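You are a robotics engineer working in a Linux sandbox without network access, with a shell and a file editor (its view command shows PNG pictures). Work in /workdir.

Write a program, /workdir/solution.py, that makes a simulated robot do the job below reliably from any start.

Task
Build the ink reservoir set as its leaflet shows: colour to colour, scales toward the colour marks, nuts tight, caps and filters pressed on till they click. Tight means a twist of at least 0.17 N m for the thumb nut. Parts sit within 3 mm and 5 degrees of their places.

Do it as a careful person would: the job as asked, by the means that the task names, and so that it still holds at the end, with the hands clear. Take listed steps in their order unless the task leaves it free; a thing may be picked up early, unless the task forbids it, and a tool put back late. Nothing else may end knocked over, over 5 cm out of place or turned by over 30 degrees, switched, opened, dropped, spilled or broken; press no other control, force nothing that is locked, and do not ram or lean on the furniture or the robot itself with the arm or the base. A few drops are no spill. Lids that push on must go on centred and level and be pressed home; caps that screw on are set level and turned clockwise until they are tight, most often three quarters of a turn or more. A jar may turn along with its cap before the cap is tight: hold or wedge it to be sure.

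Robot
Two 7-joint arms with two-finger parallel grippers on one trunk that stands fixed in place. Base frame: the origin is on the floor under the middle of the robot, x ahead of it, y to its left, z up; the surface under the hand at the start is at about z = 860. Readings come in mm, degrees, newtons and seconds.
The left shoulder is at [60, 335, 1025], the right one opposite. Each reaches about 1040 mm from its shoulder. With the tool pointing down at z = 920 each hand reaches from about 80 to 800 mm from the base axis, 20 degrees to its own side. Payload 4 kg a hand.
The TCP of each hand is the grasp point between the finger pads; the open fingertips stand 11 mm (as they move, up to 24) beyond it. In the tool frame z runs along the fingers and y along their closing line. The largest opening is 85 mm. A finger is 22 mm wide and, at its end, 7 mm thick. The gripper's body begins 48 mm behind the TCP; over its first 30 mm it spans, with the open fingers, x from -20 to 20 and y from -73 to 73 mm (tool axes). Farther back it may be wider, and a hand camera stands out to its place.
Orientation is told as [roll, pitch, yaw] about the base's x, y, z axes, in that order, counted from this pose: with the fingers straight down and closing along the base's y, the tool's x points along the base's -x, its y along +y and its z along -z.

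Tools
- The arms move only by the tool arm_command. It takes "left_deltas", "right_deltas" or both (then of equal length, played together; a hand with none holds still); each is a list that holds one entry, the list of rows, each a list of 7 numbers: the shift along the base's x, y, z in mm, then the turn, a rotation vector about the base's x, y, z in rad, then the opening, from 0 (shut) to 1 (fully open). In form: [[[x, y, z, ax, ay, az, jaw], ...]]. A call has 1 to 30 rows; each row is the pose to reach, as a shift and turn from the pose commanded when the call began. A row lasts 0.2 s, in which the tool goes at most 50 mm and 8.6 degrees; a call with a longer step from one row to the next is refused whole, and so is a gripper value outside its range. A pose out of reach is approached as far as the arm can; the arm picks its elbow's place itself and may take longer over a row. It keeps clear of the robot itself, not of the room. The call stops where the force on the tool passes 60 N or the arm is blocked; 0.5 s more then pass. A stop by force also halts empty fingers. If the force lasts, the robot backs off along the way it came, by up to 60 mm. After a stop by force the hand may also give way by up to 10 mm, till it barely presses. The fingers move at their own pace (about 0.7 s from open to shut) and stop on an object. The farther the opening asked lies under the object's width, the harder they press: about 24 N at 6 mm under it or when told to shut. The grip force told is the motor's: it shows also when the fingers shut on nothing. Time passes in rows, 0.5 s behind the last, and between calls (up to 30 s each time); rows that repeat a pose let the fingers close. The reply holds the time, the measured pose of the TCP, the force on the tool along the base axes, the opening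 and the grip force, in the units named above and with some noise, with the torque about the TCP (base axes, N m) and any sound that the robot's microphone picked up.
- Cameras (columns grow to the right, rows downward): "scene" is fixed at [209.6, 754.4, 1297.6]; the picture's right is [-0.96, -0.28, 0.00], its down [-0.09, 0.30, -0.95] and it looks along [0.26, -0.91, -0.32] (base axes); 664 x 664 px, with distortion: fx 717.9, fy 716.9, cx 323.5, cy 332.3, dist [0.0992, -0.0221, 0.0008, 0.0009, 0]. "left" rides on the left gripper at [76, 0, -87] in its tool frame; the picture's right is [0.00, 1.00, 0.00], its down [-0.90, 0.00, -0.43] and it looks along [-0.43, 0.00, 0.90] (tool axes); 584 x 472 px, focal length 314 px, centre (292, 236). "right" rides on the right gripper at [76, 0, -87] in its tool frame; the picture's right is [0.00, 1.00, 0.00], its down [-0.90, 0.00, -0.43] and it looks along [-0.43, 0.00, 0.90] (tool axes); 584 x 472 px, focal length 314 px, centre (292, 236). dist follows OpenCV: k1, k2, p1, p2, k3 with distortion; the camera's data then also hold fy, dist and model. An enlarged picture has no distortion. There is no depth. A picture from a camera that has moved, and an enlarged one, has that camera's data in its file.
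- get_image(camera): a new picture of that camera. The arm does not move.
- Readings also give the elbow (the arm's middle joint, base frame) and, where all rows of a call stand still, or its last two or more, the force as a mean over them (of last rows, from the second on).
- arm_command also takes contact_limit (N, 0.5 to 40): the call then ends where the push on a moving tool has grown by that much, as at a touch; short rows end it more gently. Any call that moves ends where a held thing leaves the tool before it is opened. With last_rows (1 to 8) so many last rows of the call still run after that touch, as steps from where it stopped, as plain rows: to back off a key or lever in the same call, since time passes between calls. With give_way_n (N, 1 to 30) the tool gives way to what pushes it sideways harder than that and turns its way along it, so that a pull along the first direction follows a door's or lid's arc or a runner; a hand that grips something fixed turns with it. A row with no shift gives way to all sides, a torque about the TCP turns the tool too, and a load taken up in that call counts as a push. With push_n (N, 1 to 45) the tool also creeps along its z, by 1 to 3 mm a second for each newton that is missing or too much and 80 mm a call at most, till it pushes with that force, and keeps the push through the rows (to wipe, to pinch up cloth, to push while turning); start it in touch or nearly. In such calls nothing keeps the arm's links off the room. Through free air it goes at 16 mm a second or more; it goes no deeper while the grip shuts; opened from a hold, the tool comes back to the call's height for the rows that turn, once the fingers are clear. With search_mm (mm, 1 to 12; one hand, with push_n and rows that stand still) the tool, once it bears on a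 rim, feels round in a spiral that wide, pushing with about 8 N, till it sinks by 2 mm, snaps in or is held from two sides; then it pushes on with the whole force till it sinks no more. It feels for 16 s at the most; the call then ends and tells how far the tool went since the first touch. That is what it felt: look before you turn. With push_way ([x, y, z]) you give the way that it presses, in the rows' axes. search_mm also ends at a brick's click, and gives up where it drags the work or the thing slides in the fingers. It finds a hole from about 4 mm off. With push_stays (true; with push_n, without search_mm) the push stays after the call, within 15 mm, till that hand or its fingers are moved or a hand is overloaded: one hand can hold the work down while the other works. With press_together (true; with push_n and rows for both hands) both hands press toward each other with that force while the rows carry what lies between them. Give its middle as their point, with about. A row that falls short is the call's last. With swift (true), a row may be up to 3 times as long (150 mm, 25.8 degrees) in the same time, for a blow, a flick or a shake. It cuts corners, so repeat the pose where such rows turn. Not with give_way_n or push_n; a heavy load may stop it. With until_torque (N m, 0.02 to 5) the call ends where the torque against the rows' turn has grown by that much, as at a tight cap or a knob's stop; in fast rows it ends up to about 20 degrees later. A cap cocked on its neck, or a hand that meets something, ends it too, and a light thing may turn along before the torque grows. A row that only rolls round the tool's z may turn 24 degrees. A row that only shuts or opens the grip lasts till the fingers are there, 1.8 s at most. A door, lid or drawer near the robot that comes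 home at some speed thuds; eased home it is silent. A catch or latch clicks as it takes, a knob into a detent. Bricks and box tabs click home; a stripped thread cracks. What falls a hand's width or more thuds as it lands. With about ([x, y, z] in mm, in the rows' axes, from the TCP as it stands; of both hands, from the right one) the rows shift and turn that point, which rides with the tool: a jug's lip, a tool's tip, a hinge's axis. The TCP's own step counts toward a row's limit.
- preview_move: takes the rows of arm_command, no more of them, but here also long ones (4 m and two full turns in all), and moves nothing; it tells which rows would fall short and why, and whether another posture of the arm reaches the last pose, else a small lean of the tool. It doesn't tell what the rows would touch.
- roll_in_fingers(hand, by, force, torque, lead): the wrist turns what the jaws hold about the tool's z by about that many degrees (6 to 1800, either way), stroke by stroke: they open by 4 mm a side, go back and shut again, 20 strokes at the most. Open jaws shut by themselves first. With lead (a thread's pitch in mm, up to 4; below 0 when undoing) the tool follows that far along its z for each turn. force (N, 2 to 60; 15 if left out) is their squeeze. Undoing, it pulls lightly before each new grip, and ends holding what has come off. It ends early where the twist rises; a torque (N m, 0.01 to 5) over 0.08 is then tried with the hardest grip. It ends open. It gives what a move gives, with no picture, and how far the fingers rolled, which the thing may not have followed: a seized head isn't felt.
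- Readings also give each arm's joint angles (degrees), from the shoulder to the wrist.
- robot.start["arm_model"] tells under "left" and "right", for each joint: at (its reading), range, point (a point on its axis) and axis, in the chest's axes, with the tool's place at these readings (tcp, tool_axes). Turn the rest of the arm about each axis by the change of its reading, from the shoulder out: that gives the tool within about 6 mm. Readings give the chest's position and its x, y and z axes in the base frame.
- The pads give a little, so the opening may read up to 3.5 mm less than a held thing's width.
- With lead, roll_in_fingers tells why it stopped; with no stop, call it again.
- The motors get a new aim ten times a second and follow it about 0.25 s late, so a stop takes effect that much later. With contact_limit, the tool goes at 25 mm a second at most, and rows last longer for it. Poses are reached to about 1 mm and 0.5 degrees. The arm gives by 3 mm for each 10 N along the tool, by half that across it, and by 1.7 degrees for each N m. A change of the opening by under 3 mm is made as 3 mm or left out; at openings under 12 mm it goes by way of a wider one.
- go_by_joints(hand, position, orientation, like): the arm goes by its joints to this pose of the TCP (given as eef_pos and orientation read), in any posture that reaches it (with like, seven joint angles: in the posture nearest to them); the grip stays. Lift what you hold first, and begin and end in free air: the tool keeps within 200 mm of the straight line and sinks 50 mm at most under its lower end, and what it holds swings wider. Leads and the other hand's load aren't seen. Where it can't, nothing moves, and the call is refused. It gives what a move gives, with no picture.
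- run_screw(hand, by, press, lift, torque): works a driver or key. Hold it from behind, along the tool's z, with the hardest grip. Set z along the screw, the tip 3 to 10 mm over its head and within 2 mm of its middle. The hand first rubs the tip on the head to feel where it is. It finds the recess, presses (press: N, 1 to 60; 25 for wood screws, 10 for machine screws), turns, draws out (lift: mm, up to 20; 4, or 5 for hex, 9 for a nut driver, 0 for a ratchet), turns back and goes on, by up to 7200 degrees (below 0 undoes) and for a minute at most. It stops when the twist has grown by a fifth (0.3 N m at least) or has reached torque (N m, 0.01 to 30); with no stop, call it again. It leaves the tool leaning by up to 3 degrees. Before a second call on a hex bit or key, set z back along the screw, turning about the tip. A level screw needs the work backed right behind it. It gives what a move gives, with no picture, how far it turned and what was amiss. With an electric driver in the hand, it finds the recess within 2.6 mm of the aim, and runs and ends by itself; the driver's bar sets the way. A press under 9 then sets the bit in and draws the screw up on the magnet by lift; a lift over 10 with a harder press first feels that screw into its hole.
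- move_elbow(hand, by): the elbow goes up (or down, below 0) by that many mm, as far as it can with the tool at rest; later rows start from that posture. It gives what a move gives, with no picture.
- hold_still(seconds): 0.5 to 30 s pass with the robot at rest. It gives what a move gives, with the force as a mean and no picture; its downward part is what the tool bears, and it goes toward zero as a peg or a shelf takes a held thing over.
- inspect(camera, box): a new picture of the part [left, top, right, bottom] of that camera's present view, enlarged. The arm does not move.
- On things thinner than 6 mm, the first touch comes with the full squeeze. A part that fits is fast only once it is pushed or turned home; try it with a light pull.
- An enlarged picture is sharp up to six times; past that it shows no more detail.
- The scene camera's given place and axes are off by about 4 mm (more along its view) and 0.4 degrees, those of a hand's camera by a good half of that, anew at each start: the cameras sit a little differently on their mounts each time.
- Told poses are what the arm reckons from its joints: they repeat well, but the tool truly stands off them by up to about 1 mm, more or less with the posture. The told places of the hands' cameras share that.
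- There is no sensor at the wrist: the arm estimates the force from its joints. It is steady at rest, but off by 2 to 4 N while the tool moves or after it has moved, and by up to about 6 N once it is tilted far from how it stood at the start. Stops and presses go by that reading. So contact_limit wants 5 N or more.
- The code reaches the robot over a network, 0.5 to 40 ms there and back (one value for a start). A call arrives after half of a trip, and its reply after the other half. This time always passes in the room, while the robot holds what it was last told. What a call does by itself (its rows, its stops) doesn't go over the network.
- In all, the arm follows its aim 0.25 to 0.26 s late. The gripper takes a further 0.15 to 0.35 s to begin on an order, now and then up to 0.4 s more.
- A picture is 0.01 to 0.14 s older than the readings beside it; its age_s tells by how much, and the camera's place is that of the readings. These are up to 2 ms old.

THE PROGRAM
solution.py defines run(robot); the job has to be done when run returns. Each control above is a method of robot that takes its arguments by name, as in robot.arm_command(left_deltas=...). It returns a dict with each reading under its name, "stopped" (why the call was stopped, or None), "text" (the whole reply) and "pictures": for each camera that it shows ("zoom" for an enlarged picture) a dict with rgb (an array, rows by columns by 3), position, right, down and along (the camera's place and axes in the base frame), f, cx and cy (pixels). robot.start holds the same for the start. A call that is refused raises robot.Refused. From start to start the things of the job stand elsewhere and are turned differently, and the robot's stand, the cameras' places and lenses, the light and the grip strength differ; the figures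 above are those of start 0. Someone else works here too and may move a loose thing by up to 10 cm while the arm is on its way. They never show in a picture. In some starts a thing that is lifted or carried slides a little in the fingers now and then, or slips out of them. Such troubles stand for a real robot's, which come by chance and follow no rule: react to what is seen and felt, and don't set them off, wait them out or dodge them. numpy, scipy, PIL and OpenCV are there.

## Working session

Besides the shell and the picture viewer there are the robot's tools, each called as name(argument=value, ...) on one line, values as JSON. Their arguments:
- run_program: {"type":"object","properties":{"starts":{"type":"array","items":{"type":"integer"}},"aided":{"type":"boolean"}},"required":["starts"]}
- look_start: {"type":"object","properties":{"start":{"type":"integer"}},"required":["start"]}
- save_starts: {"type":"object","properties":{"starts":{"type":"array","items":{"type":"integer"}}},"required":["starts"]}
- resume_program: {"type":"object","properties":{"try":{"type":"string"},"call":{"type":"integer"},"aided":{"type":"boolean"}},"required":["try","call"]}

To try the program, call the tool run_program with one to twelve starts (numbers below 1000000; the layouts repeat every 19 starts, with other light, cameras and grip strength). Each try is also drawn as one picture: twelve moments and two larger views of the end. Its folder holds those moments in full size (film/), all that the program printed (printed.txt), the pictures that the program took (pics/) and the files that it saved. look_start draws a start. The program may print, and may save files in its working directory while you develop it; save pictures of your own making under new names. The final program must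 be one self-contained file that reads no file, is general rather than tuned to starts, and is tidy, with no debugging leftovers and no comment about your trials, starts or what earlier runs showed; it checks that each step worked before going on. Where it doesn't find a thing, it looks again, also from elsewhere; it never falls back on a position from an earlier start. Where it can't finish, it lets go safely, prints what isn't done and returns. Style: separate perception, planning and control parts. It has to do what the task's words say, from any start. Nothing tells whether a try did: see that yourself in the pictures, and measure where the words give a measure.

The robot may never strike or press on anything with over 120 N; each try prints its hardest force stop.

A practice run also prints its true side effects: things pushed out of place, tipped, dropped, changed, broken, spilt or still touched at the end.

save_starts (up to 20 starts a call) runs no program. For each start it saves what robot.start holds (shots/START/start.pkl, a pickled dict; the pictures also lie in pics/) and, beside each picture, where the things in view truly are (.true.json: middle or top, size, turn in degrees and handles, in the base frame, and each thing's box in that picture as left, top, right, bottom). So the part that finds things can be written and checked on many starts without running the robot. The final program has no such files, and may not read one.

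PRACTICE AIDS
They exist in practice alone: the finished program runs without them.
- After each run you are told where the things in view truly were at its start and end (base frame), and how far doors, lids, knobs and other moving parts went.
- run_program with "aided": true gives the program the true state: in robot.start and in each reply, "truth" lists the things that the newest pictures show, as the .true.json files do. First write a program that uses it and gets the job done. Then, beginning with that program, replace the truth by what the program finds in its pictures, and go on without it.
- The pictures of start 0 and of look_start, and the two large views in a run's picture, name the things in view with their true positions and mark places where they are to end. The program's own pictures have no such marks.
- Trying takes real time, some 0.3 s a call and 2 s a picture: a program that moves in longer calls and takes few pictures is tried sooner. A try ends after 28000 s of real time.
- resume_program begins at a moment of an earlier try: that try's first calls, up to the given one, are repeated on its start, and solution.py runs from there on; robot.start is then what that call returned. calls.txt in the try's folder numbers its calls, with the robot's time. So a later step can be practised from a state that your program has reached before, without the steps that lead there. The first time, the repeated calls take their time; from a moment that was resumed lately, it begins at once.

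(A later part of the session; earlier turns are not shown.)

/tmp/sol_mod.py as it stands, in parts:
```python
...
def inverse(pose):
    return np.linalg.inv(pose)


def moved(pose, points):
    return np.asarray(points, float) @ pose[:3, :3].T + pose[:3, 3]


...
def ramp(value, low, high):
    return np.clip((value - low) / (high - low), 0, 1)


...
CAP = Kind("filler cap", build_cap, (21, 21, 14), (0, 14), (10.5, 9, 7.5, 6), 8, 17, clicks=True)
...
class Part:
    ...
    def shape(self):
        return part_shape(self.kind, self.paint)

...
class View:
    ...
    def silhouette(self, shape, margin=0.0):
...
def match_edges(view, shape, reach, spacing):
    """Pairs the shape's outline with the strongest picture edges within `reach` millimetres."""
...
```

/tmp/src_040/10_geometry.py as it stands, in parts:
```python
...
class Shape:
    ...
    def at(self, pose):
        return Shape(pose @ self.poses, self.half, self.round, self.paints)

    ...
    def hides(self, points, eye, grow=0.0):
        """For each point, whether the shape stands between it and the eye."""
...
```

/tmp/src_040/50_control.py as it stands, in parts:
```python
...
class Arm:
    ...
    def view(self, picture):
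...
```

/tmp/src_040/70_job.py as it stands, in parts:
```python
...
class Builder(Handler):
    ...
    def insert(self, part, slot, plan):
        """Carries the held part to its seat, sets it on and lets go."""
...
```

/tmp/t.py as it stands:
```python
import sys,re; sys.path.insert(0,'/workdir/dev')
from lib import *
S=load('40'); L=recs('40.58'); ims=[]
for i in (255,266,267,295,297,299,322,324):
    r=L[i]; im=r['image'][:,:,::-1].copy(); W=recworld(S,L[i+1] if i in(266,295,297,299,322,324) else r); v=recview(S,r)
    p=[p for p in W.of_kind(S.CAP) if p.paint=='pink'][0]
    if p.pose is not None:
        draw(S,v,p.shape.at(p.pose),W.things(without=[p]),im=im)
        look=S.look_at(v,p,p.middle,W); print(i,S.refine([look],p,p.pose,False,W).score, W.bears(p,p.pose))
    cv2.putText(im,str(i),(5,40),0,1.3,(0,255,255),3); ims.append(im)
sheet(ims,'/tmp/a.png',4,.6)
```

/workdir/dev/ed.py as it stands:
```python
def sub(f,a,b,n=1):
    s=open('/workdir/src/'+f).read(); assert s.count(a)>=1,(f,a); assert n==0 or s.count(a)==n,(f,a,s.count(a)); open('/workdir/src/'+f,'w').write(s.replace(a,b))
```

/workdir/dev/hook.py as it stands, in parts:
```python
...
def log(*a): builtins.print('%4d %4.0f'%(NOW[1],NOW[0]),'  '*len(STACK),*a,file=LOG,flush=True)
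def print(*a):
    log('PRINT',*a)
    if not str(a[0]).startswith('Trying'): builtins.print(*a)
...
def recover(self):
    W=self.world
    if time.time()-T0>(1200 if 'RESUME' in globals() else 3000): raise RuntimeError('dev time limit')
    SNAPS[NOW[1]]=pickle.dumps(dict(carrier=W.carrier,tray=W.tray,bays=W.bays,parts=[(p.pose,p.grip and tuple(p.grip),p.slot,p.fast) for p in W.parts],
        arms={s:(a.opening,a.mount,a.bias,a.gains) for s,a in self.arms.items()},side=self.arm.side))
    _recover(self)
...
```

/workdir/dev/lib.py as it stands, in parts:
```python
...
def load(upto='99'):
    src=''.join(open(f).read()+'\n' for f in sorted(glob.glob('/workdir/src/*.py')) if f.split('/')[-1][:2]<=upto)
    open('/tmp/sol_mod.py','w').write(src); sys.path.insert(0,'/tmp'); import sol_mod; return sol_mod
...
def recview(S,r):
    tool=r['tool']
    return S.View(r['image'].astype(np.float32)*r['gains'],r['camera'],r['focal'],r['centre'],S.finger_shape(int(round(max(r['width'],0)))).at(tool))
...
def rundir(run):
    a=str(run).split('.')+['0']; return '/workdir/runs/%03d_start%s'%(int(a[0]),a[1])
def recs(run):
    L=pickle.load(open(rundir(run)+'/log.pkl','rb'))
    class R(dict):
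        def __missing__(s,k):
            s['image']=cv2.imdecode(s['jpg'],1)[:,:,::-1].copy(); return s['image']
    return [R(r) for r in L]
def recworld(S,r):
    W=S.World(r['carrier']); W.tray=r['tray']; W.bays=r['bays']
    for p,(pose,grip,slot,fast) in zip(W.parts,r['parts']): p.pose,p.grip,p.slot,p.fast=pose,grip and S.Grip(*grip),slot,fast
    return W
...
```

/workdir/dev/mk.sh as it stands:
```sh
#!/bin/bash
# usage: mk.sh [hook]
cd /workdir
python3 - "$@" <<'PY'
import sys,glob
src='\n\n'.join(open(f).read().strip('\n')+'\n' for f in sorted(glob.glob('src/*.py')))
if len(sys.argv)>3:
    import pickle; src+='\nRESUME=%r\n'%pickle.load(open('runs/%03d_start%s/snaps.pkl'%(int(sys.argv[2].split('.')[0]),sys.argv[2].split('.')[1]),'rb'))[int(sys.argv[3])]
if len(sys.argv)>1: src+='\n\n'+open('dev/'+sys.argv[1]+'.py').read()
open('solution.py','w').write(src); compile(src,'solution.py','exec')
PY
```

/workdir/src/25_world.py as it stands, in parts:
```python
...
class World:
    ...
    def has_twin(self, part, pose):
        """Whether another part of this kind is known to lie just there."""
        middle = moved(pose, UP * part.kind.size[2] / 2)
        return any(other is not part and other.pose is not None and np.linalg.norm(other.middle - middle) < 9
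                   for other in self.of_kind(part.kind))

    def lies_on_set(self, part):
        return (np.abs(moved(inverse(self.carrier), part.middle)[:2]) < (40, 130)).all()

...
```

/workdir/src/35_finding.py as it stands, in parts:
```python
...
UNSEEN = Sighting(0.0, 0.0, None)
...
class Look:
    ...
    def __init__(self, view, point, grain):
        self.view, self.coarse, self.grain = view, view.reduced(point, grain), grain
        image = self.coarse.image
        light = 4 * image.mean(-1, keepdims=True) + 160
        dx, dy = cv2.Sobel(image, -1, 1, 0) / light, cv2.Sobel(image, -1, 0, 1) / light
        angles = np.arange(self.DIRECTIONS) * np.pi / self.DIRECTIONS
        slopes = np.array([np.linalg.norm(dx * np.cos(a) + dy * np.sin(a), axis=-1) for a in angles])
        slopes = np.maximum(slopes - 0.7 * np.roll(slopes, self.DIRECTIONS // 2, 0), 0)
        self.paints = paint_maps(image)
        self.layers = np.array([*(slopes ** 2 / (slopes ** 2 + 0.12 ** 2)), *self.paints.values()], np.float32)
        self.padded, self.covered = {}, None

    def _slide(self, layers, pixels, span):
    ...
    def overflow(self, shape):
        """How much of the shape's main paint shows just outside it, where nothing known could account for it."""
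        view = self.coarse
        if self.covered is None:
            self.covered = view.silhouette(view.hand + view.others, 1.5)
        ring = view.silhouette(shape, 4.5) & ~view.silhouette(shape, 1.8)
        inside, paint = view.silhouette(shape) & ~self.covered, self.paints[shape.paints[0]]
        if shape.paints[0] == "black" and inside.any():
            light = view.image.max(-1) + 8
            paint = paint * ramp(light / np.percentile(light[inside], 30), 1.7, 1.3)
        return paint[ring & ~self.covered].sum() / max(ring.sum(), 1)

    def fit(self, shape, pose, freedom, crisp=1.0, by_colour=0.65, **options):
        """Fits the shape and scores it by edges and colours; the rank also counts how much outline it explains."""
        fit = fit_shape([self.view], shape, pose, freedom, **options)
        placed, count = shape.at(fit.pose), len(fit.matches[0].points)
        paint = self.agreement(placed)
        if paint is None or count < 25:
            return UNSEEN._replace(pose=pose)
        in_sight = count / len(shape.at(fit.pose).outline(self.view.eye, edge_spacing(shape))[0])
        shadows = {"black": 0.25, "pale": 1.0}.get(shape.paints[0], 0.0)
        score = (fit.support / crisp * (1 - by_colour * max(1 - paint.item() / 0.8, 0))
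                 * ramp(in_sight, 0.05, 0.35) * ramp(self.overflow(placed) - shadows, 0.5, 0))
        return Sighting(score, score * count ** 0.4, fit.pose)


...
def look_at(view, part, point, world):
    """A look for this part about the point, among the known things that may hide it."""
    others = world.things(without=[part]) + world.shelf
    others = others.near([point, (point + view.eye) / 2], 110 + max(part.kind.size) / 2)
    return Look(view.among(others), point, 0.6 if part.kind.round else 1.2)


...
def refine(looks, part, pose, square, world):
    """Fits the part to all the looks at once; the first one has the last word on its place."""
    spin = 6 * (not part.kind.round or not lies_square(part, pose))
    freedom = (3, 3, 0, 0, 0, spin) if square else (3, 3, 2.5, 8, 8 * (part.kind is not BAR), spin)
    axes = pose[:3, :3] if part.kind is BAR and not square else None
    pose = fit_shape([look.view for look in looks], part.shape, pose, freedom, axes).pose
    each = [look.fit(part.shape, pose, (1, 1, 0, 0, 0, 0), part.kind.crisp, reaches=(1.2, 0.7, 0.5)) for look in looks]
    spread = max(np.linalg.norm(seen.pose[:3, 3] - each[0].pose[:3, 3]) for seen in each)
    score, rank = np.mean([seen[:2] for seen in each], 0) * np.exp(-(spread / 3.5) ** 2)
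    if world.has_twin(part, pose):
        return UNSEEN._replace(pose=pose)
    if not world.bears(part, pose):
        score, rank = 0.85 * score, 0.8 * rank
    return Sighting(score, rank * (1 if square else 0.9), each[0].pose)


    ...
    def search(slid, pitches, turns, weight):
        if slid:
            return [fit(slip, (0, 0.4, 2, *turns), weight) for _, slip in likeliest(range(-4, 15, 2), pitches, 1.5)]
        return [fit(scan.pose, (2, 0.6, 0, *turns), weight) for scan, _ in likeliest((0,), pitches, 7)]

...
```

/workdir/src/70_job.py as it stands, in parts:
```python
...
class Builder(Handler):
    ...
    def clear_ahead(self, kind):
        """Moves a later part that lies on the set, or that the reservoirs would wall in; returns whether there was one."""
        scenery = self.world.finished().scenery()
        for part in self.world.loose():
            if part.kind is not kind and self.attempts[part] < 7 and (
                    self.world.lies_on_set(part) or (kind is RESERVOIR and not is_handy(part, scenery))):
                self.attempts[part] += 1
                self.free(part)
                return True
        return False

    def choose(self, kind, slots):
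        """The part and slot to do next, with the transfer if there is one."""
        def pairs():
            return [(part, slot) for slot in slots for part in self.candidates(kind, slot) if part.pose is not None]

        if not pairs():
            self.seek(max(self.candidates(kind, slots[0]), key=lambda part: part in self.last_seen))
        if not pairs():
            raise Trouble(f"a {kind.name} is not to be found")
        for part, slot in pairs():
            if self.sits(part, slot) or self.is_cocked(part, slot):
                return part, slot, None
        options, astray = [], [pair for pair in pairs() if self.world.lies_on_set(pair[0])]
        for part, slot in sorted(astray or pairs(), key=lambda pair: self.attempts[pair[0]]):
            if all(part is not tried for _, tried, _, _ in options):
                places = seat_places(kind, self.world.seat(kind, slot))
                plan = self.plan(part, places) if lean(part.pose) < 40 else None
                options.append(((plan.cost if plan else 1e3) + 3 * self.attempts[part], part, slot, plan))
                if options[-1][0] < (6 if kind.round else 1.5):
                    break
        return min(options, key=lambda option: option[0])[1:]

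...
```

View /tmp/a.png

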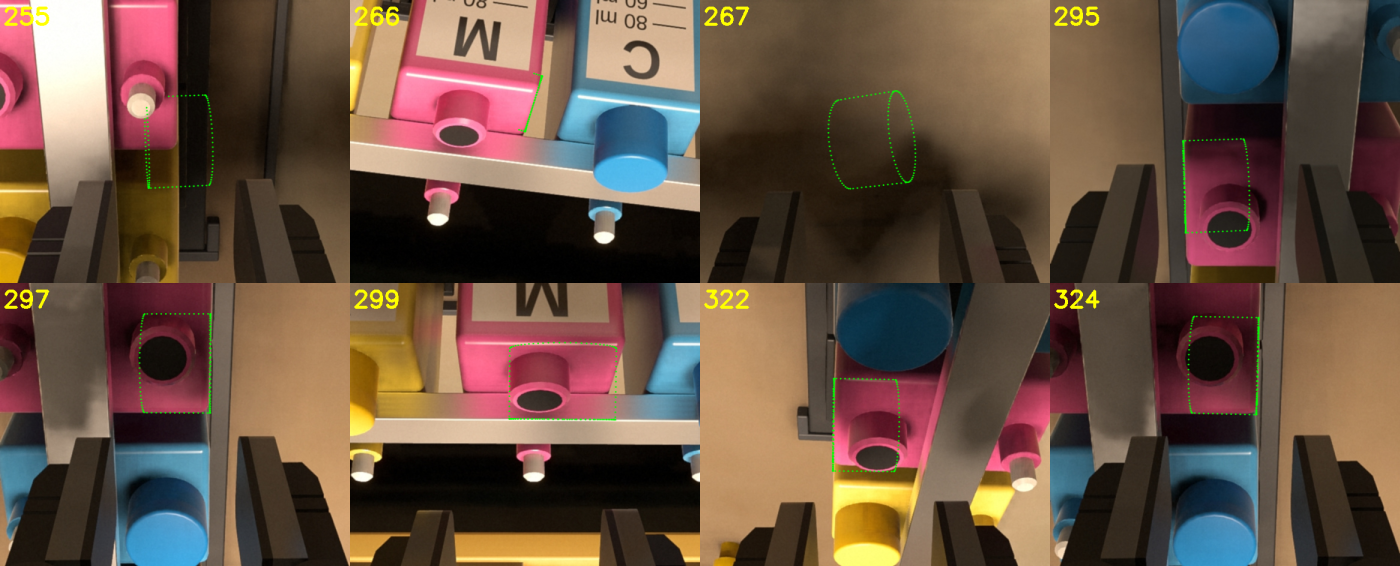

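```bash
cd /workdir; cat src/10_geometry.py | sed -n 60,220p; cat src/00_head.py
```

```text
def ramp(value, low, high):
    return np.clip((value - low) / (high - low), 0, 1)


Solid = namedtuple("Solid", "pose half round paint")


def box(x, y, z, paint=None):
    span = np.array([x, y, z], float)
    return Solid(frame(span.mean(1)), np.ptp(span, axis=1) / 2, False, paint)


def cylinder(diameter, z, paint=None, at=(0, 0)):
    half = np.array([diameter / 2, diameter / 2, (z[1] - z[0]) / 2])
    return Solid(frame([*at, (z[0] + z[1]) / 2]), half, True, paint)


def disc(diameter, z, paint=None, at=(0, 0)):
    """A hole or a patch on a face."""
    return cylinder(diameter, (z - 0.05, z + 0.05), paint, at)


class Shape:
    """A union of boxes and cylinders."""

    def __init__(self, poses, half, is_round, paints):
        self.poses, self.half, self.round, self.paints = poses, half, is_round, paints

    @classmethod
    def of(cls, solids):
        return cls(np.array([s.pose for s in solids]).reshape(-1, 4, 4),
                   np.array([s.half for s in solids]).reshape(-1, 3),
                   np.array([s.round for s in solids], bool), np.array([s.paint for s in solids], object))

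    def __iter__(self):
        return map(Solid, self.poses, self.half, self.round, self.paints)

    def __add__(self, other):
        return Shape(np.concatenate([self.poses, other.poses]), np.concatenate([self.half, other.half]),
                     np.concatenate([self.round, other.round]), np.concatenate([self.paints, other.paints]))

    def __getitem__(self, keep):
        return Shape(self.poses[keep], self.half[keep], self.round[keep], self.paints[keep])

    def at(self, pose):
        return Shape(pose @ self.poses, self.half, self.round, self.paints)

    def near(self, points, reach):
        """The solids that come within `reach` of any of the points."""
        return self[self._distances(np.reshape(points, (-1, 3))).min(1) < reach]

    def _local(self, points):
        return (points[None] - self.poses[:, None, :3, 3]) @ self.poses[:, :3, :3]

    def _distances(self, points):
        local = self._local(points)
        x, y, z = np.moveaxis(np.abs(local) - self.half[:, None], -1, 0)
        is_round = self.round[:, None]
        radial = np.hypot(local[..., 0], local[..., 1]) - self.half[:, :1]
        x, y = np.where(is_round, radial, x), np.where(is_round, -1e3, y)
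        outside = np.sqrt(np.maximum(x, 0) ** 2 + np.maximum(y, 0) ** 2 + np.maximum(z, 0) ** 2)
        return outside + np.minimum(np.maximum(np.maximum(x, y), z), 0)

    def distance(self, points):
        """Signed distance of each point from the shape."""
        return self._distances(points).min(0, initial=1e3)

    def hides(self, points, eye, grow=0.0):
        """For each point, whether the shape stands between it and the eye."""
        half = np.maximum(self.half + grow, 0.01)[:, None]
        start = self._local(points) / half
        way = self._local(eye[None]) / half - start
        way = np.where(np.abs(way) < 1e-9, 1e-9, way)
        enter = (-np.sign(way) - start) / way
        leave = (np.sign(way) - start) / way
        a = way[..., 0] ** 2 + way[..., 1] ** 2
        b = (start[..., 0] * way[..., 0] + start[..., 1] * way[..., 1]) / a
        square = b ** 2 - (start[..., 0] ** 2 + start[..., 1] ** 2 - 1) / a
        root = np.sign(square) * np.sqrt(np.abs(square))
        is_round = self.round[:, None]
        first = np.where(is_round, -b - root, np.maximum(enter[..., 0], enter[..., 1]))
        last = np.where(is_round, -b + root, np.minimum(leave[..., 0], leave[..., 1]))
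        first, last = np.maximum(first, enter[..., 2]), np.minimum(last, leave[..., 2])
        return ((first < last) & (last > 0) & (first < 1)).any(0)

    def outline(self, eye, spacing):
        """Points on the edges and silhouettes that face the eye, and their directions."""
        points, tangents = [], []
        for solid, seen_from in zip(self, self._local(eye[None])[:, 0]):
            edges = _cylinder_edges if solid.round else _box_edges
            for where, way in edges(solid.half, seen_from / solid.half, spacing):
                points.append(moved(solid.pose, where * solid.half))
                tangents.append((np.broadcast_to(way, where.shape) * solid.half) @ solid.pose[:3, :3].T)
        return np.concatenate(points), unit(np.concatenate(tangents))

    def skin(self, spacing, ends=False):
        """Points all over the faces, their outward normals and their paints."""
        points, normals, paints = [], [], []
        for solid in self:
            for where, out in (_cylinder_faces if solid.round else _box_faces)(solid.half, spacing, ends):
                points.append(moved(solid.pose, where * solid.half))
                normals.append(np.broadcast_to(out, where.shape) @ solid.pose[:3, :3].T)
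                paints += [solid.paint] * len(where)
        return np.concatenate(points), np.concatenate(normals), np.array(paints, object)

    def corners(self):
        """For each solid, points whose hull is the solid."""
        cube = np.array(list(product((-1, 1), repeat=3)))
        drum = np.concatenate([_circle(16, -1), _circle(16, 1)])
        return [moved(s.pose, (drum if s.round else cube) * s.half) for s in self]


NOTHING = Shape.of([])


def _circle(count, z):
    angles = np.arange(count) * 2 * np.pi / count
    return np.stack([np.cos(angles), np.sin(angles), np.full(count, float(z))], 1)


def _box_edges(half, eye, spacing):
    for along in range(3):
        a, b = (along + 1) % 3, (along + 2) % 3
        for side_a, side_b in product((-1, 1), repeat=2):
            if side_a * eye[a] > 1 or side_b * eye[b] > 1:
                run = steps(2 * half[along], spacing)
                where = np.empty((len(run), 3))
                where[:, along], where[:, a], where[:, b] = run, side_a, side_b
                yield where, np.eye(3)[along]


def _cylinder_edges(half, eye, spacing):
    thin = half[2] < 0.1
    for end in (np.sign(eye[2]),) if thin else (-1, 1):
        rim = _circle(max(int(2 * np.pi * half[0] / spacing), 12), end)
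        rim = rim[(end * eye[2] > 1) | (rim[:, :2] @ eye[:2] > 1)]
        yield rim, np.cross(UP, rim)
    if not thin and np.hypot(*eye[:2]) > 1:
        for side in (-1, 1):
            angle = np.arctan2(eye[1], eye[0]) + side * np.arccos(1 / np.hypot(*eye[:2]))
            run = steps(2 * half[2], spacing / max(np.hypot(*unit(eye * half)[:2]), 0.05))
            yield np.outer(run, UP) + [np.cos(angle), np.sin(angle), 0], UP


def _box_faces(half, spacing, ends):
    for axis, side in product(range(3), (-1, 1)):
        runs = [[side] if i == axis else steps(2 * half[i], spacing, ends) for i in range(3)]
        yield np.stack(np.meshgrid(*runs), -1).reshape(-1, 3), side * np.eye(3)[axis]


def _cylinder_faces(half, spacing, ends):
    for end in (-1, 1):
        for radius in (steps(half[0], spacing) + 1) / 2:
            count = max(int(2 * np.pi * radius * half[0] / spacing), 3)
            yield _circle(count, end) * [radius, radius, 1], end * UP
    if half[2] > 0.1:
        for z in steps(2 * half[2], spacing, ends):
            ring = _circle(max(int(2 * np.pi * half[0] / spacing), 6), z)
            yield ring, ring * [1, 1, 0]
"""Builds the ink reservoir set: seals, reservoirs, strap bar, nuts, caps, filters."""

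from collections import Counter, namedtuple
from dataclasses import dataclass
from functools import lru_cache
from itertools import chain, islice, product

import cv2
import numpy as np
from numpy.lib.stride_tricks import sliding_window_view
from scipy.ndimage import binary_fill_holes
from scipy.optimize import least_squares, linear_sum_assignment
from scipy.sparse.csgraph import dijkstra
from scipy.spatial.transform import Rotation
```

```bash
cd /workdir; python3 - <<'E'
import sys; sys.path.insert(0,'dev')
from ed import sub
sub('00_head.py','from functools import lru_cache','from functools import cached_property, lru_cache')
sub('35_finding.py','''        self.padded, self.covered = {}, None
''','''        self.padded = {}

    @cached_property
    def covered(self):
        return self.coarse.silhouette(self.coarse.hand + self.coarse.others, 1.5)

    @cached_property
    def known_edges(self):
        return match_edges(self.view, self.view.others, 0.7, 1.0)
''')
sub('35_finding.py','''        if self.covered is None:
            self.covered = view.silhouette(view.hand + view.others, 1.5)
''','')
sub('35_finding.py','''    def fit(self, shape, pose, freedom, crisp=1.0''','''    def shows_through(self, shape):
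        """How well the edges of known things show where the shape would hide them."""
        edges = self.known_edges
        hidden = shape.hides(edges.points, self.view.eye, -1.5)
        return (edges.weights * np.exp(-(edges.misses / 0.6) ** 2))[hidden].sum() / max(hidden.sum(), 25)

    def fit(self, shape, pose, freedom, crisp=1.0''')
sub('10_geometry.py','''        points, tangents = [], []
        for solid, seen_from''','''        points, tangents = [np.zeros((0, 3))], [np.zeros((0, 3))]
        for solid, seen_from''')
E
cat > dev/t_through.py <<'E'
import sys,re; sys.path.insert(0,'/workdir/dev')
from lib import *
import time
S=load('40')
for run in sys.argv[1:]:
    L=recs(run); out=[]; t=time.time()
    for line in open(rundir(run)+'/log.txt'):
        m=re.search(r'(check (.*?) -> True|identify .* -> None (.*?) \[).*#(\d+)',line)
        if not m: continue
        i=int(m[4]); name=m[2] or m[3]
        if i+1>=len(L): continue
        W0=recworld(S,L[i]); W=recworld(S,L[i+1]); v=recview(S,L[i])
        for p,p0 in zip(W.parts,W0.parts):
            if str(p)==name and p.pose is not None and (p0.pose is None or not np.allclose(p0.pose,p.pose)):
                look=S.look_at(v,p,p.middle,W); out.append((round(float(look.shows_through(p.shape.at(p.pose))),2),i,name))
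    out.sort(reverse=True); print(run,len(out),'%.0fs'%(time.time()-t),out[:22 if run=='40.58' else 4],flush=True)
E
python3 dev/t_through.py 40.58 40.57 40.60 40.62 40.66 40.71 & python3 dev/t_through.py 34.29 34.21 34.22 34.23 34.27 34.33 35.49 37.49 32.12 32.13 32.16 30.16; wait
```

```text
34.29 82 7s [(0.67, 91, 'port seal'), (0.49, 125, 'port seal'), (0.36, 37, 'port seal'), (0.2, 123, 'port seal')]
40.58 77 10s [(0.66, 324, 'pink filler cap'), (0.61, 354, 'pink filler cap'), (0.56, 297, 'pink filler cap'), (0.49, 418, 'pink filler cap'), (0.47, 461, 'pink filler cap'), (0.45, 459, 'pink filler cap'), (0.45, 326, 'pink filler cap'), (0.43, 414, 'pink filler cap'), (0.4, 356, 'pink filler cap'), (0.36, 352, 'pink filler cap'), (0.35, 322, 'pink filler cap'), (0.34, 299, 'pink filler cap'), (0.33, 416, 'pink filler cap'), (0.26, 177, 'black vent filter'), (0.24, 43, 'pink reservoir'), (0.18, 110, 'yellow reservoir'), (0.17, 108, 'pink reservoir'), (0.12, 119, 'blue reservoir'), (0.1, 295, 'pink filler cap'), (0.09, 48, 'pink reservoir'), (0.07, 49, 'yellow reservoir'), (0.06, 50, 'black reservoir')]
34.21 66 6s [(0.23, 61, 'black reservoir'), (0.21, 83, 'yellow vent filter'), (0.18, 154, 'pink reservoir'), (0.17, 122, 'yellow reservoir')]
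40.57 78 7s [(0.29, 172, 'thumb nut'), (0.18, 173, 'thumb nut'), (0.17, 42, 'pink reservoir'), (0.12, 35, 'black vent filter')]
34.22 60 5s [(0.29, 20, 'blue vent filter'), (0.22, 53, 'black reservoir'), (0.15, 135, 'pink reservoir'), (0.13, 126, 'yellow reservoir')]
40.60 61 6s [(0.25, 18, 'blue vent filter'), (0.22, 83, 'yellow reservoir'), (0.22, 17, 'blue filler cap'), (0.2, 53, 'black reservoir')]
34.23 98 6s [(0.21, 47, 'black reservoir'), (0.21, 19, 'thumb nut'), (0.18, 48, 'yellow reservoir'), (0.17, 25, 'thumb nut')]
40.62 58 5s [(0.25, 49, 'black reservoir'), (0.25, 18, 'thumb nut'), (0.21, 48, 'pink reservoir'), (0.18, 89, 'pink reservoir')]
34.27 66 6s [(0.2, 44, 'black reservoir'), (0.18, 115, 'pink reservoir'), (0.14, 140, 'pink reservoir'), (0.14, 131, 'yellow reservoir')]
40.66 66 6s [(0.32, 191, 'thumb nut'), (0.28, 189, 'thumb nut'), (0.28, 43, 'black reservoir'), (0.25, 113, 'blue reservoir')]
34.33 66 6s [(0.31, 18, 'blue vent filter'), (0.26, 46, 'black reservoir'), (0.23, 137, 'black vent filter'), (0.18, 153, 'port seal')]
40.71 63 7s [(0.33, 21, 'black vent filter'), (0.32, 43, 'black reservoir'), (0.25, 18, 'blue vent filter'), (0.22, 64, 'black vent filter')]
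35.49 86 10s [(0.63, 212, 'black vent filter'), (0.19, 259, 'black vent filter'), (0.17, 275, 'black vent filter'), (0.16, 291, 'black vent filter')]
37.49 10 1s [(0.38, 28, 'black vent filter'), (0.36, 24, 'black vent filter'), (0.0, 38, 'black vent filter'), (0.0, 37, 'black vent filter')]
32.12 68 7s [(0.23, 19, 'pink filler cap'), (0.18, 121, 'blue reservoir'), (0.18, 71, 'port seal'), (0.17, 36, 'black reservoir')]
32.13 66 6s [(0.28, 53, 'black reservoir'), (0.24, 57, 'pink reservoir'), (0.2, 89, 'port seal'), (0.14, 67, 'blue reservoir')]
32.16 68 6s [(0.19, 48, 'pink reservoir'), (0.16, 47, 'blue reservoir'), (0.13, 37, 'black reservoir'), (0.07, 225, 'black vent filter')]
30.16 81 6s [(0.31, 48, 'black reservoir'), (0.26, 47, 'pink reservoir'), (0.19, 110, 'blue reservoir'), (0.11, 121, 'black reservoir')]
```

```bash
cd /workdir; python3 - <<'E'
import sys; sys.path.insert(0,'dev')
from ed import sub
sub('35_finding.py','''    if world.has_twin(part, pose):
        return UNSEEN._replace(pose=pose)
''','''    if world.has_twin(part, pose):
        return UNSEEN._replace(pose=pose)
    if part.kind is CAP and world.lies_on_set(pose):
        score, rank = np.array([score, rank]) * ramp(looks[0].shows_through(part.shape.at(pose)), 0.6, 0.2)
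''')
sub('35_finding.py','''    """Fits the part to all the looks at once; the first one has the last word on its place."""''','''    """Fits the part to all the looks at once; the first one has the last word on its place.

    On the set, a reservoir's own edges can pass for a cap of its colour, so such a sighting is doubted.
    """''')
sub('25_world.py','''    def lies_on_set(self, part):
        return (np.abs(moved(inverse(self.carrier), part.middle)[:2]) < (40, 130)).all()''','''    def lies_on_set(self, point):
        return (np.abs(moved(inverse(self.carrier), point)[:2]) < (40, 130)).all()''')
sub('35_finding.py','world.lies_on_set(pose)','world.lies_on_set(pose[:3, 3])')
sub('70_job.py','self.world.lies_on_set(part) or','self.world.lies_on_set(part.middle) or')
sub('70_job.py','self.world.lies_on_set(pair[0])]','self.world.lies_on_set(pair[0].middle)]')
E
grep -n "lies_on_set" src/*.py dev/*.py; python3 /tmp/t.py; cat src/50_control.py
```

```text
src/25_world.py:86:    def lies_on_set(self, point):
src/35_finding.py:233:    if part.kind is CAP and world.lies_on_set(pose[:3, 3]):
src/70_job.py:224:                    self.world.lies_on_set(part.middle) or (kind is RESERVOIR and not is_handy(part, scenery))):
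src/70_job.py:242:        options, astray = [], [pair for pair in pairs() if self.world.lies_on_set(pair[0].middle)]
255 0.0 False
266 0.3259626471178019 True
267 0.03769874655792192 True
295 0.5769880790880617 False
297 0.04056723384438447 True
299 0.6221379413075002 False
322 0.46309828824423604 True
324 0.0 False
# ======================================================================================
# Control: one arm with its fingers and its camera
# ======================================================================================

class Trouble(Exception):
    """A step did not go as planned."""


class Arm:
    def __init__(self, robot, side):
        self.robot, self.side = robot, side
        self.opening = FULL_OPENING
        self.mount = np.eye(4)          # the camera's error on its mount
        self.bias = np.zeros(3)         # brings this arm's camera into line with the other's
        self.offsets = []               # how far the camera's told place has lain from where the readings put it
        self.gains = np.ones(3, np.float32)
        self.clicks = 0
        self.stalled = True             # its joints may not be set as the planning expects
        self._read(robot.start)

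    @property
    def correction(self):
        """What is added to a reading of the tool's place."""
        return self.bias + (np.median(self.offsets, 0) if self.offsets else 0)

    @property
    def eye(self):
        return moved(self.pose, CAMERA_MOUNT[:3, 3])

    @property
    def gripping(self):
        """Whether something keeps the fingers from the opening asked."""
        return self.width > self.opening + 0.6

    def _read(self, reply):
        turn = Rotation.from_euler("xyz", reply[f"{self.side}_orientation"], degrees=True)
        self.reading = frame(reply[f"{self.side}_eef_pos"]) @ nudge(np.r_[0, 0, 0, turn.as_rotvec(degrees=True)]) @ DOWN
        self.pose = shifted(self.reading, self.correction)
        self.width, self.joints = reply[f"{self.side}_grip_width"], reply[f"{self.side}_joint angles"]
        heard = [line for line in reply["text"].splitlines() if line.startswith("heard")]
        self.clicks += any("snap" in line or "click" in line for line in heard)

    def _command(self, steps, **options):
        """Runs rows of shifts and rotation vectors; returns why they were stopped, if they were."""
        rows = [[*map(float, step), self.opening / FULL_OPENING] for step in steps]
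        try:
            reply = self.robot.arm_command(**{f"{self.side}_deltas": [rows]}, **options)
        except self.robot.Refused as refusal:
            raise Trouble(f"the {self.side} arm refused a move: {refusal}") from refusal
        self._read(reply)
        return reply["stopped"]

    @staticmethod
    def _step(start, end):
        return np.r_[end[:3, 3] - start[:3, 3], Rotation.from_matrix(end[:3, :3] @ start[:3, :3].T).as_rotvec()]

    def error(self, goal):
        """Millimetres and degrees between the tool and this pose."""
        step = self._step(self.pose, goal)
        return np.linalg.norm(step[:3]), np.degrees(np.linalg.norm(step[3:]))

    def _move(self, steps):
        stopped = self._command(steps)
        if stopped:
            raise Trouble(f"the {self.side} arm was {stopped}")

    def follow(self, waypoints, pace=38.0):
        """Goes through the waypoints (as `coordinates` gives them), coming to rest at each."""
        for goal in waypoints:
            count = np.inf
            while count > 24:
                start = coordinates(self.side, self.pose)
                way = goal - start
                count = int(max(np.linalg.norm(way[:3]) / pace, np.abs(way[3:]).sum() / 7.5)) + 1
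                poses = [pose_at(start + way * i / count) for i in range(1, (count if count <= 24 else 18) + 1)]
                self._move([self._step(self.pose, pose) for pose in poses])
                if max(self.error(poses[-1])) > 5:
                    self.settle(poses[-1])

    def go_by_joints(self, goal, like):
        """Goes through free air to the goal, in the posture nearest to these angles."""
        turn = Rotation.from_matrix((goal @ DOWN)[:3, :3]).as_euler("xyz", degrees=True)
        try:
            self._read(self.robot.go_by_joints(hand=self.side, position=(goal[:3, 3] - self.correction).tolist(),
                                               orientation=turn.tolist(), like=like))
        except self.robot.Refused as refusal:
            print(f"The {self.side} arm stays as it is: {refusal}")
        self.stalled = max(self.error(goal)) > 10

    def settle(self, goal, tolerance=0.45):
        """Closes in on a nearby pose in free air."""
        for _ in range(3):
            distance, angle = self.error(goal)
            if distance < tolerance and angle < 0.8 * tolerance:
                return
            count = int(max(distance / 15, angle / 5)) + 1
            if count > 12:
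                break
            step = self._step(self.pose, goal)
            self._move([step * min(i / count, 1) for i in range(1, count + 2)])
        if max(self.error(goal)) > 3:
            self.stalled = True
            raise Trouble(f"the {self.side} arm does not reach its place")

    @staticmethod
    def _line(shift, count):
        return [np.r_[shift * i / count, 0, 0, 0] for i in range(1, count + 1)]

    def draw_back(self, shift):
        """Shifts the tool, in more than one call if a push has left the arm's aim well beyond it."""
        goal, way = self.pose[:3, 3] + shift, unit(shift)
        for _ in range(4):
            left = (goal - self.pose[:3, 3]) @ way
            if left > 1.5:
                self._move(self._line(way * left, int(left / 12) + 1))

    def rise(self, height):
        self.draw_back(UP * max(height, 0))

    def feel(self, goal, way, limit):
        """Goes along `way` as far as this point or to a touch of `limit` newtons; returns the distance left."""
        left = (goal - self.pose[:3, 3]) @ way
        for attempt in range(4):
            stopped = self._command(self._line(way * left, int(np.clip(left / 2.5, 2, 30))), contact_limit=limit)
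            before, left = left, (goal - self.pose[:3, 3]) @ way
            if not stopped or left < 2.5 or (attempt and before - left < 1):
                break
        return left

    def lower(self, level, limit):
        return self.feel(UP * level, -UP, limit)

    def push(self, force, seconds=1.2, search=None):
        """Presses straight down, feeling round for the hole if `search` gives a width."""
        options = {"search_mm": search} if search else {}
        self._command([np.zeros(6)] * int(seconds / 0.2), push_n=force, push_way=[0, 0, -1], **options)

    def twist(self, centre, angle, sink=0.0, torque=None):
        """Turns about the vertical through `centre` (clockwise below 0); returns the angle left if `torque` stops it."""
        count = int(abs(angle) / 8) + 1
        poses = [frame(centre - UP * sink * share, angle * share) @ frame(-centre) @ self.pose
                 for share in np.arange(1, count + 1) / count]
        steps = [self._step(self.pose, pose) for pose in poses]
        if torque is None:
            self._move(steps)
        elif self._command(steps, until_torque=torque):
            return np.sign(angle) * self.error(poses[-1])[1]
        return 0.0

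    def wait(self):
        """Lets the tool and the fingers come to rest; a stop halts the fingers, so they are told again."""
        for _ in range(3):
            if not self._command([np.zeros(6)]):
                break

    def set_fingers(self, opening):
        if opening != self.opening:
            self.opening = opening
            self.wait()

    def picture(self, point=None, radius=None):
        """The camera's whole view, or an enlargement that spans `radius` millimetres round the point."""
        if point is None:
            reply = self.robot.get_image(camera=self.side)
        else:
            whole = View(np.zeros((*CAMERA_SIZE[::-1], 0)), self.pose @ CAMERA_MOUNT @ self.mount,
                         CAMERA_FOCAL, CAMERA_SIZE / 2)
            half = CAMERA_SIZE / 2 * np.clip(radius * whole.scale(point) / (CAMERA_SIZE[1] / 2), 1 / 6, 1)
            middle = np.clip(whole.project(point), half, CAMERA_SIZE - half)
            reply = self.robot.inspect(camera=self.side, box=[int(round(v)) for v in (*middle - half, *middle + half)])
        return self.view(reply["pictures"][self.side if point is None else "zoom"])

    def view(self, picture):
        self.offsets.append(picture["position"] - moved(self.reading, CAMERA_MOUNT[:3, 3]))
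        camera = frame(picture["position"] + self.bias)
        camera[:3, :3] = Rotation.from_matrix(np.transpose([picture[k] for k in ("right", "down", "along")])).as_matrix()
        image = cv2.GaussianBlur(picture["rgb"].astype(np.float32), (0, 0), 0.7) * self.gains
        fingers = finger_shape(int(round(max(self.width, 0)))).at(camera @ inverse(CAMERA_MOUNT))
        return View(image, camera @ self.mount, picture["f"], (picture["cx"] - 0.5, picture["cy"] - 0.5), fingers)
```

```bash
cd /workdir; for f in runs/0[1-4]*/log.txt; do grep -B1 -E "held thing left the tool" $f | grep -v PRINT | grep -v "^--" | grep -v STOP | sed -E "s#^#${f:5:11} #; s/ +/ /g" | cut -c1-110; done | awk '{k=$1" "$4" "$5" "$6" "$7; if(!(k in s)){s[k]=1; print}}' | tail -50; dev/mk.sh hook; cp -r src /tmp/src_043
```

```text
018_start0/ 276 401 fit_held black reservoir [559.4, 135.2, 1068.2]^10.2 -> S0.58 [-37.1, -1.3, 67.1]^30.4 err
019_start0/ 132 176 lower 887.4 10 -> -0.4 at[400.5, 18.7, 887.0]^0.1 w27.3 F1.4 T-0.21 
019_start0/ 211 281 lower 888.5 10 -> -0.4 at[399.0, -73.3, 888.1]^29.8 w26.4 F0.4 T0.02 
021_start0/ 139 161 lower 887.5 10 -> -0.1 at[401.2, 18.8, 887.4]^0.3 w27.3 F0.9 T0.14 
021_start0/ 228 273 lower 888.8 10 -> -0.4 at[398.6, -73.7, 888.4]^29.7 w26.4 F1.7 T-0.26 
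024_start0/ 178 241 lower 893.6 10 -> -0.1 at[532.7, -45.5, 893.5]^0.3 w26.4 F-1.3 T0.02 
024_start1/ 173 244 lower 893.5 10 -> -0.6 at[559.3, 124.0, 892.9]^0.1 w27.4 F0.1 T0.24 
024_start2/ 209 290 align port seal blue -> [-0.2, 0.2, 0.0]^0.0 
024_start2/ 855 1317 fit_held black filler cap -> S0.80 [-0.9, 0.3, 29.2]^6.4 err[0.3, -0.5, -2.0] tilt2 w21.2
024_start2/ 1013 1488 TXT heard: thud
024_start3/ 201 354 lower 888.7 10 -> -0.3 at[691.6, 212.1, 888.4]^10.0 w27.2 F-0.4 T0.23 
025_start13 120 312 lower 894.6 10 -> -0.4 at[547.8, 24.2, 894.2]^10.1 w27.2 F-0.8 T0.38 
025_start4/ 157 304 lower 888.7 10 -> -0.9 at[687.9, -135.2, 887.8]^10.0 w26.4 F1.6 T0.01 
025_start5/ 189 317 lower 893.5 10 -> 0.4 at[520.9, -145.7, 893.9]^0.2 w26.4 F0.8 T0.11 
028_start11 100 120 lower 893.5 10 -> -0.5 at[545.4, 159.8, 893.0]^0.3 w27.3 F1.2 T0.24 
028_start11 957 1382 TXT heard: thud
028_start16 108 169 lower 894.4 10 -> -0.4 at[618.9, -78.4, 894.0]^10.0 w27.2 F1.3 T0.14 
028_start6/ 215 284 fit_held port seal -> S0.79 [1.4, -0.2, 27.3]^0.0 err[0.3, 0.1, 0.2] tilt1 w16.1 #99 
028_start6/ 322 432 lower 893.5 10 -> -0.1 at[593.2, -332.1, 893.4]^0.0 w27.1 F1.2 T-0.1 
028_start6/ 406 567 lower 888.0 10 -> -0.1 at[407.5, -108.8, 887.9]^0.2 w27.1 F0.3 T-0.22 
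028_start6/ 465 638 lower 888.1 10 -> -0.7 at[354.2, -136.3, 887.4]^0.2 w25.9 F2.6 T-0.25 
028_start6/ 523 714 lower 888.4 10 -> -0.6 at[356.3, -139.8, 887.8]^0.3 w26.4 F1.5 T0.07 
028_start6/ 552 754 lower 889.0 10 -> 0.1 at[303.3, -229.2, 889.1]^0.4 w25.9 F0.5 T-0.11 
029_start16 155 274 lower 894.4 10 -> 0.4 at[619.7, -78.3, 894.8]^10.1 w27.2 F-0.8 T0.08 
029_start6/ 137 193 lower 893.5 10 -> -0.2 at[560.6, 172.9, 893.3]^0.0 w26.9 F0.4 T0.06 
030_start13 138 247 lower 894.7 10 -> -0.8 at[548.6, 23.6, 893.9]^10.0 w27.2 F-0.8 T0.29 
030_start13 219 347 lower 893.5 10 -> 0.0 at[489.6, -360.5, 893.5]^0.1 w27.2 F-0.3 T0.15 
030_start16 103 176 lower 894.5 10 -> -0.3 at[618.8, -77.6, 894.2]^10.2 w27.2 F0.1 T0.11 
030_start16 161 254 align port seal blue -> [-0.1, -1.4, -0.0]^0.0 
030_start16 329 508 lower 886.8 10 -> 0.0 at[405.3, -98.3, 886.8]^0.4 w27.2 F0.5 T0.06 
030_start16 451 716 lower 887.2 10 -> -0.4 at[405.7, -7.8, 886.8]^0.5 w25.8 F-0.6 T0.11 
030_start16 592 954 > put_down port seal T0.8 left held[-0.0, 0.0, 26.5]^0.0 pick[404, -9, 887, 15, 0, 0] plac
030_start7/ 225 297 lower 893.5 10 -> 0.1 at[566.7, -332.9, 893.6]^0.2 w27.3 F1.5 T0.14 
030_start8/ 117 173 lower 887.6 10 -> -0.3 at[403.4, -160.0, 887.3]^0.1 w27.2 F2.0 T0.17 
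030_start8/ 195 256 align port seal pink -> [0.2, -0.8, 0.0]^0.0 
030_start8/ 225 291 align port seal yellow -> [-0.4, 0.0, -0.1]^0.0 
031_start10 207 328 fit_held port seal -> S0.80 [-3.3, 0.6, 26.5]^0.0 err[-0.4, -0.5, 0.1] tilt1 w15.2 #90 
034_start21 387 562 fit_held pink reservoir -> S0.78 [-0.3, 0.5, 55.8]^1.4 err[0.0, 1.9, -0.8] tilt0 w56.4 #15
034_start23 1019 1654 fit_held black reservoir -> S0.59 [-5.4, -1.0, 58.3]^3.7 err[-1.1, -4.3, -3.2] tilt4 BAD
034_start27 139 206 lower 893.4 10 -> 0.6 at[603.3, -288.8, 894.0]^0.1 w26.8 F1.4 T0.33 
034_start27 231 317 lower 888.4 10 -> -0.7 at[353.6, 41.5, 887.7]^0.8 w26.0 F-0.1 T0.26 
034_start27 261 349 lower 887.3 10 -> 0.0 at[353.8, 41.5, 887.3]^0.4 w26.4 F-0.1 T0.13 
035_start23 352 505 fit_held strap bar -> S0.60 [-0.1, -0.1, 26.8]^0.0 w15.9 #130 
035_start44 132 200 fit_held port seal -> S0.63 [0.1, 0.1, 27.5]^0.0 w15.1 #74 
040_start57 367 588 fit_held thumb nut -> S0.50 [-1.5, 0.2, 28.9]^10.0 w23.5 #129 
040_start58 742 1292 fit_held black filler cap -> S0.77 [1.7, 0.0, 29.2]^10.0 w20.7 #178 
040_start62 97 154 feel [404.3, 204.2, 887.6] [-0.0, -0.0, -1.0] 10 -> -0.5 at[403.9, 204.5, 887.1]^0.1 w27.3 
040_start66 615 1054 fit_held thumb nut -> S0.75 [-0.2, -0.4, 27.1]^0.0 w23.6 #171 
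041_start66 618 1974 > put_down thumb nut T8.2 left held[0.0, -0.0, 12.6]^0.0 pick[306, 40, 887, 15, 0, 0] pla
```

```bash
cd /workdir; sed -i "s/else 3000)/else 4200)/" dev/hook.py; dev/mk.sh hook; grep -c "4200" solution.py
```

```text
1
```

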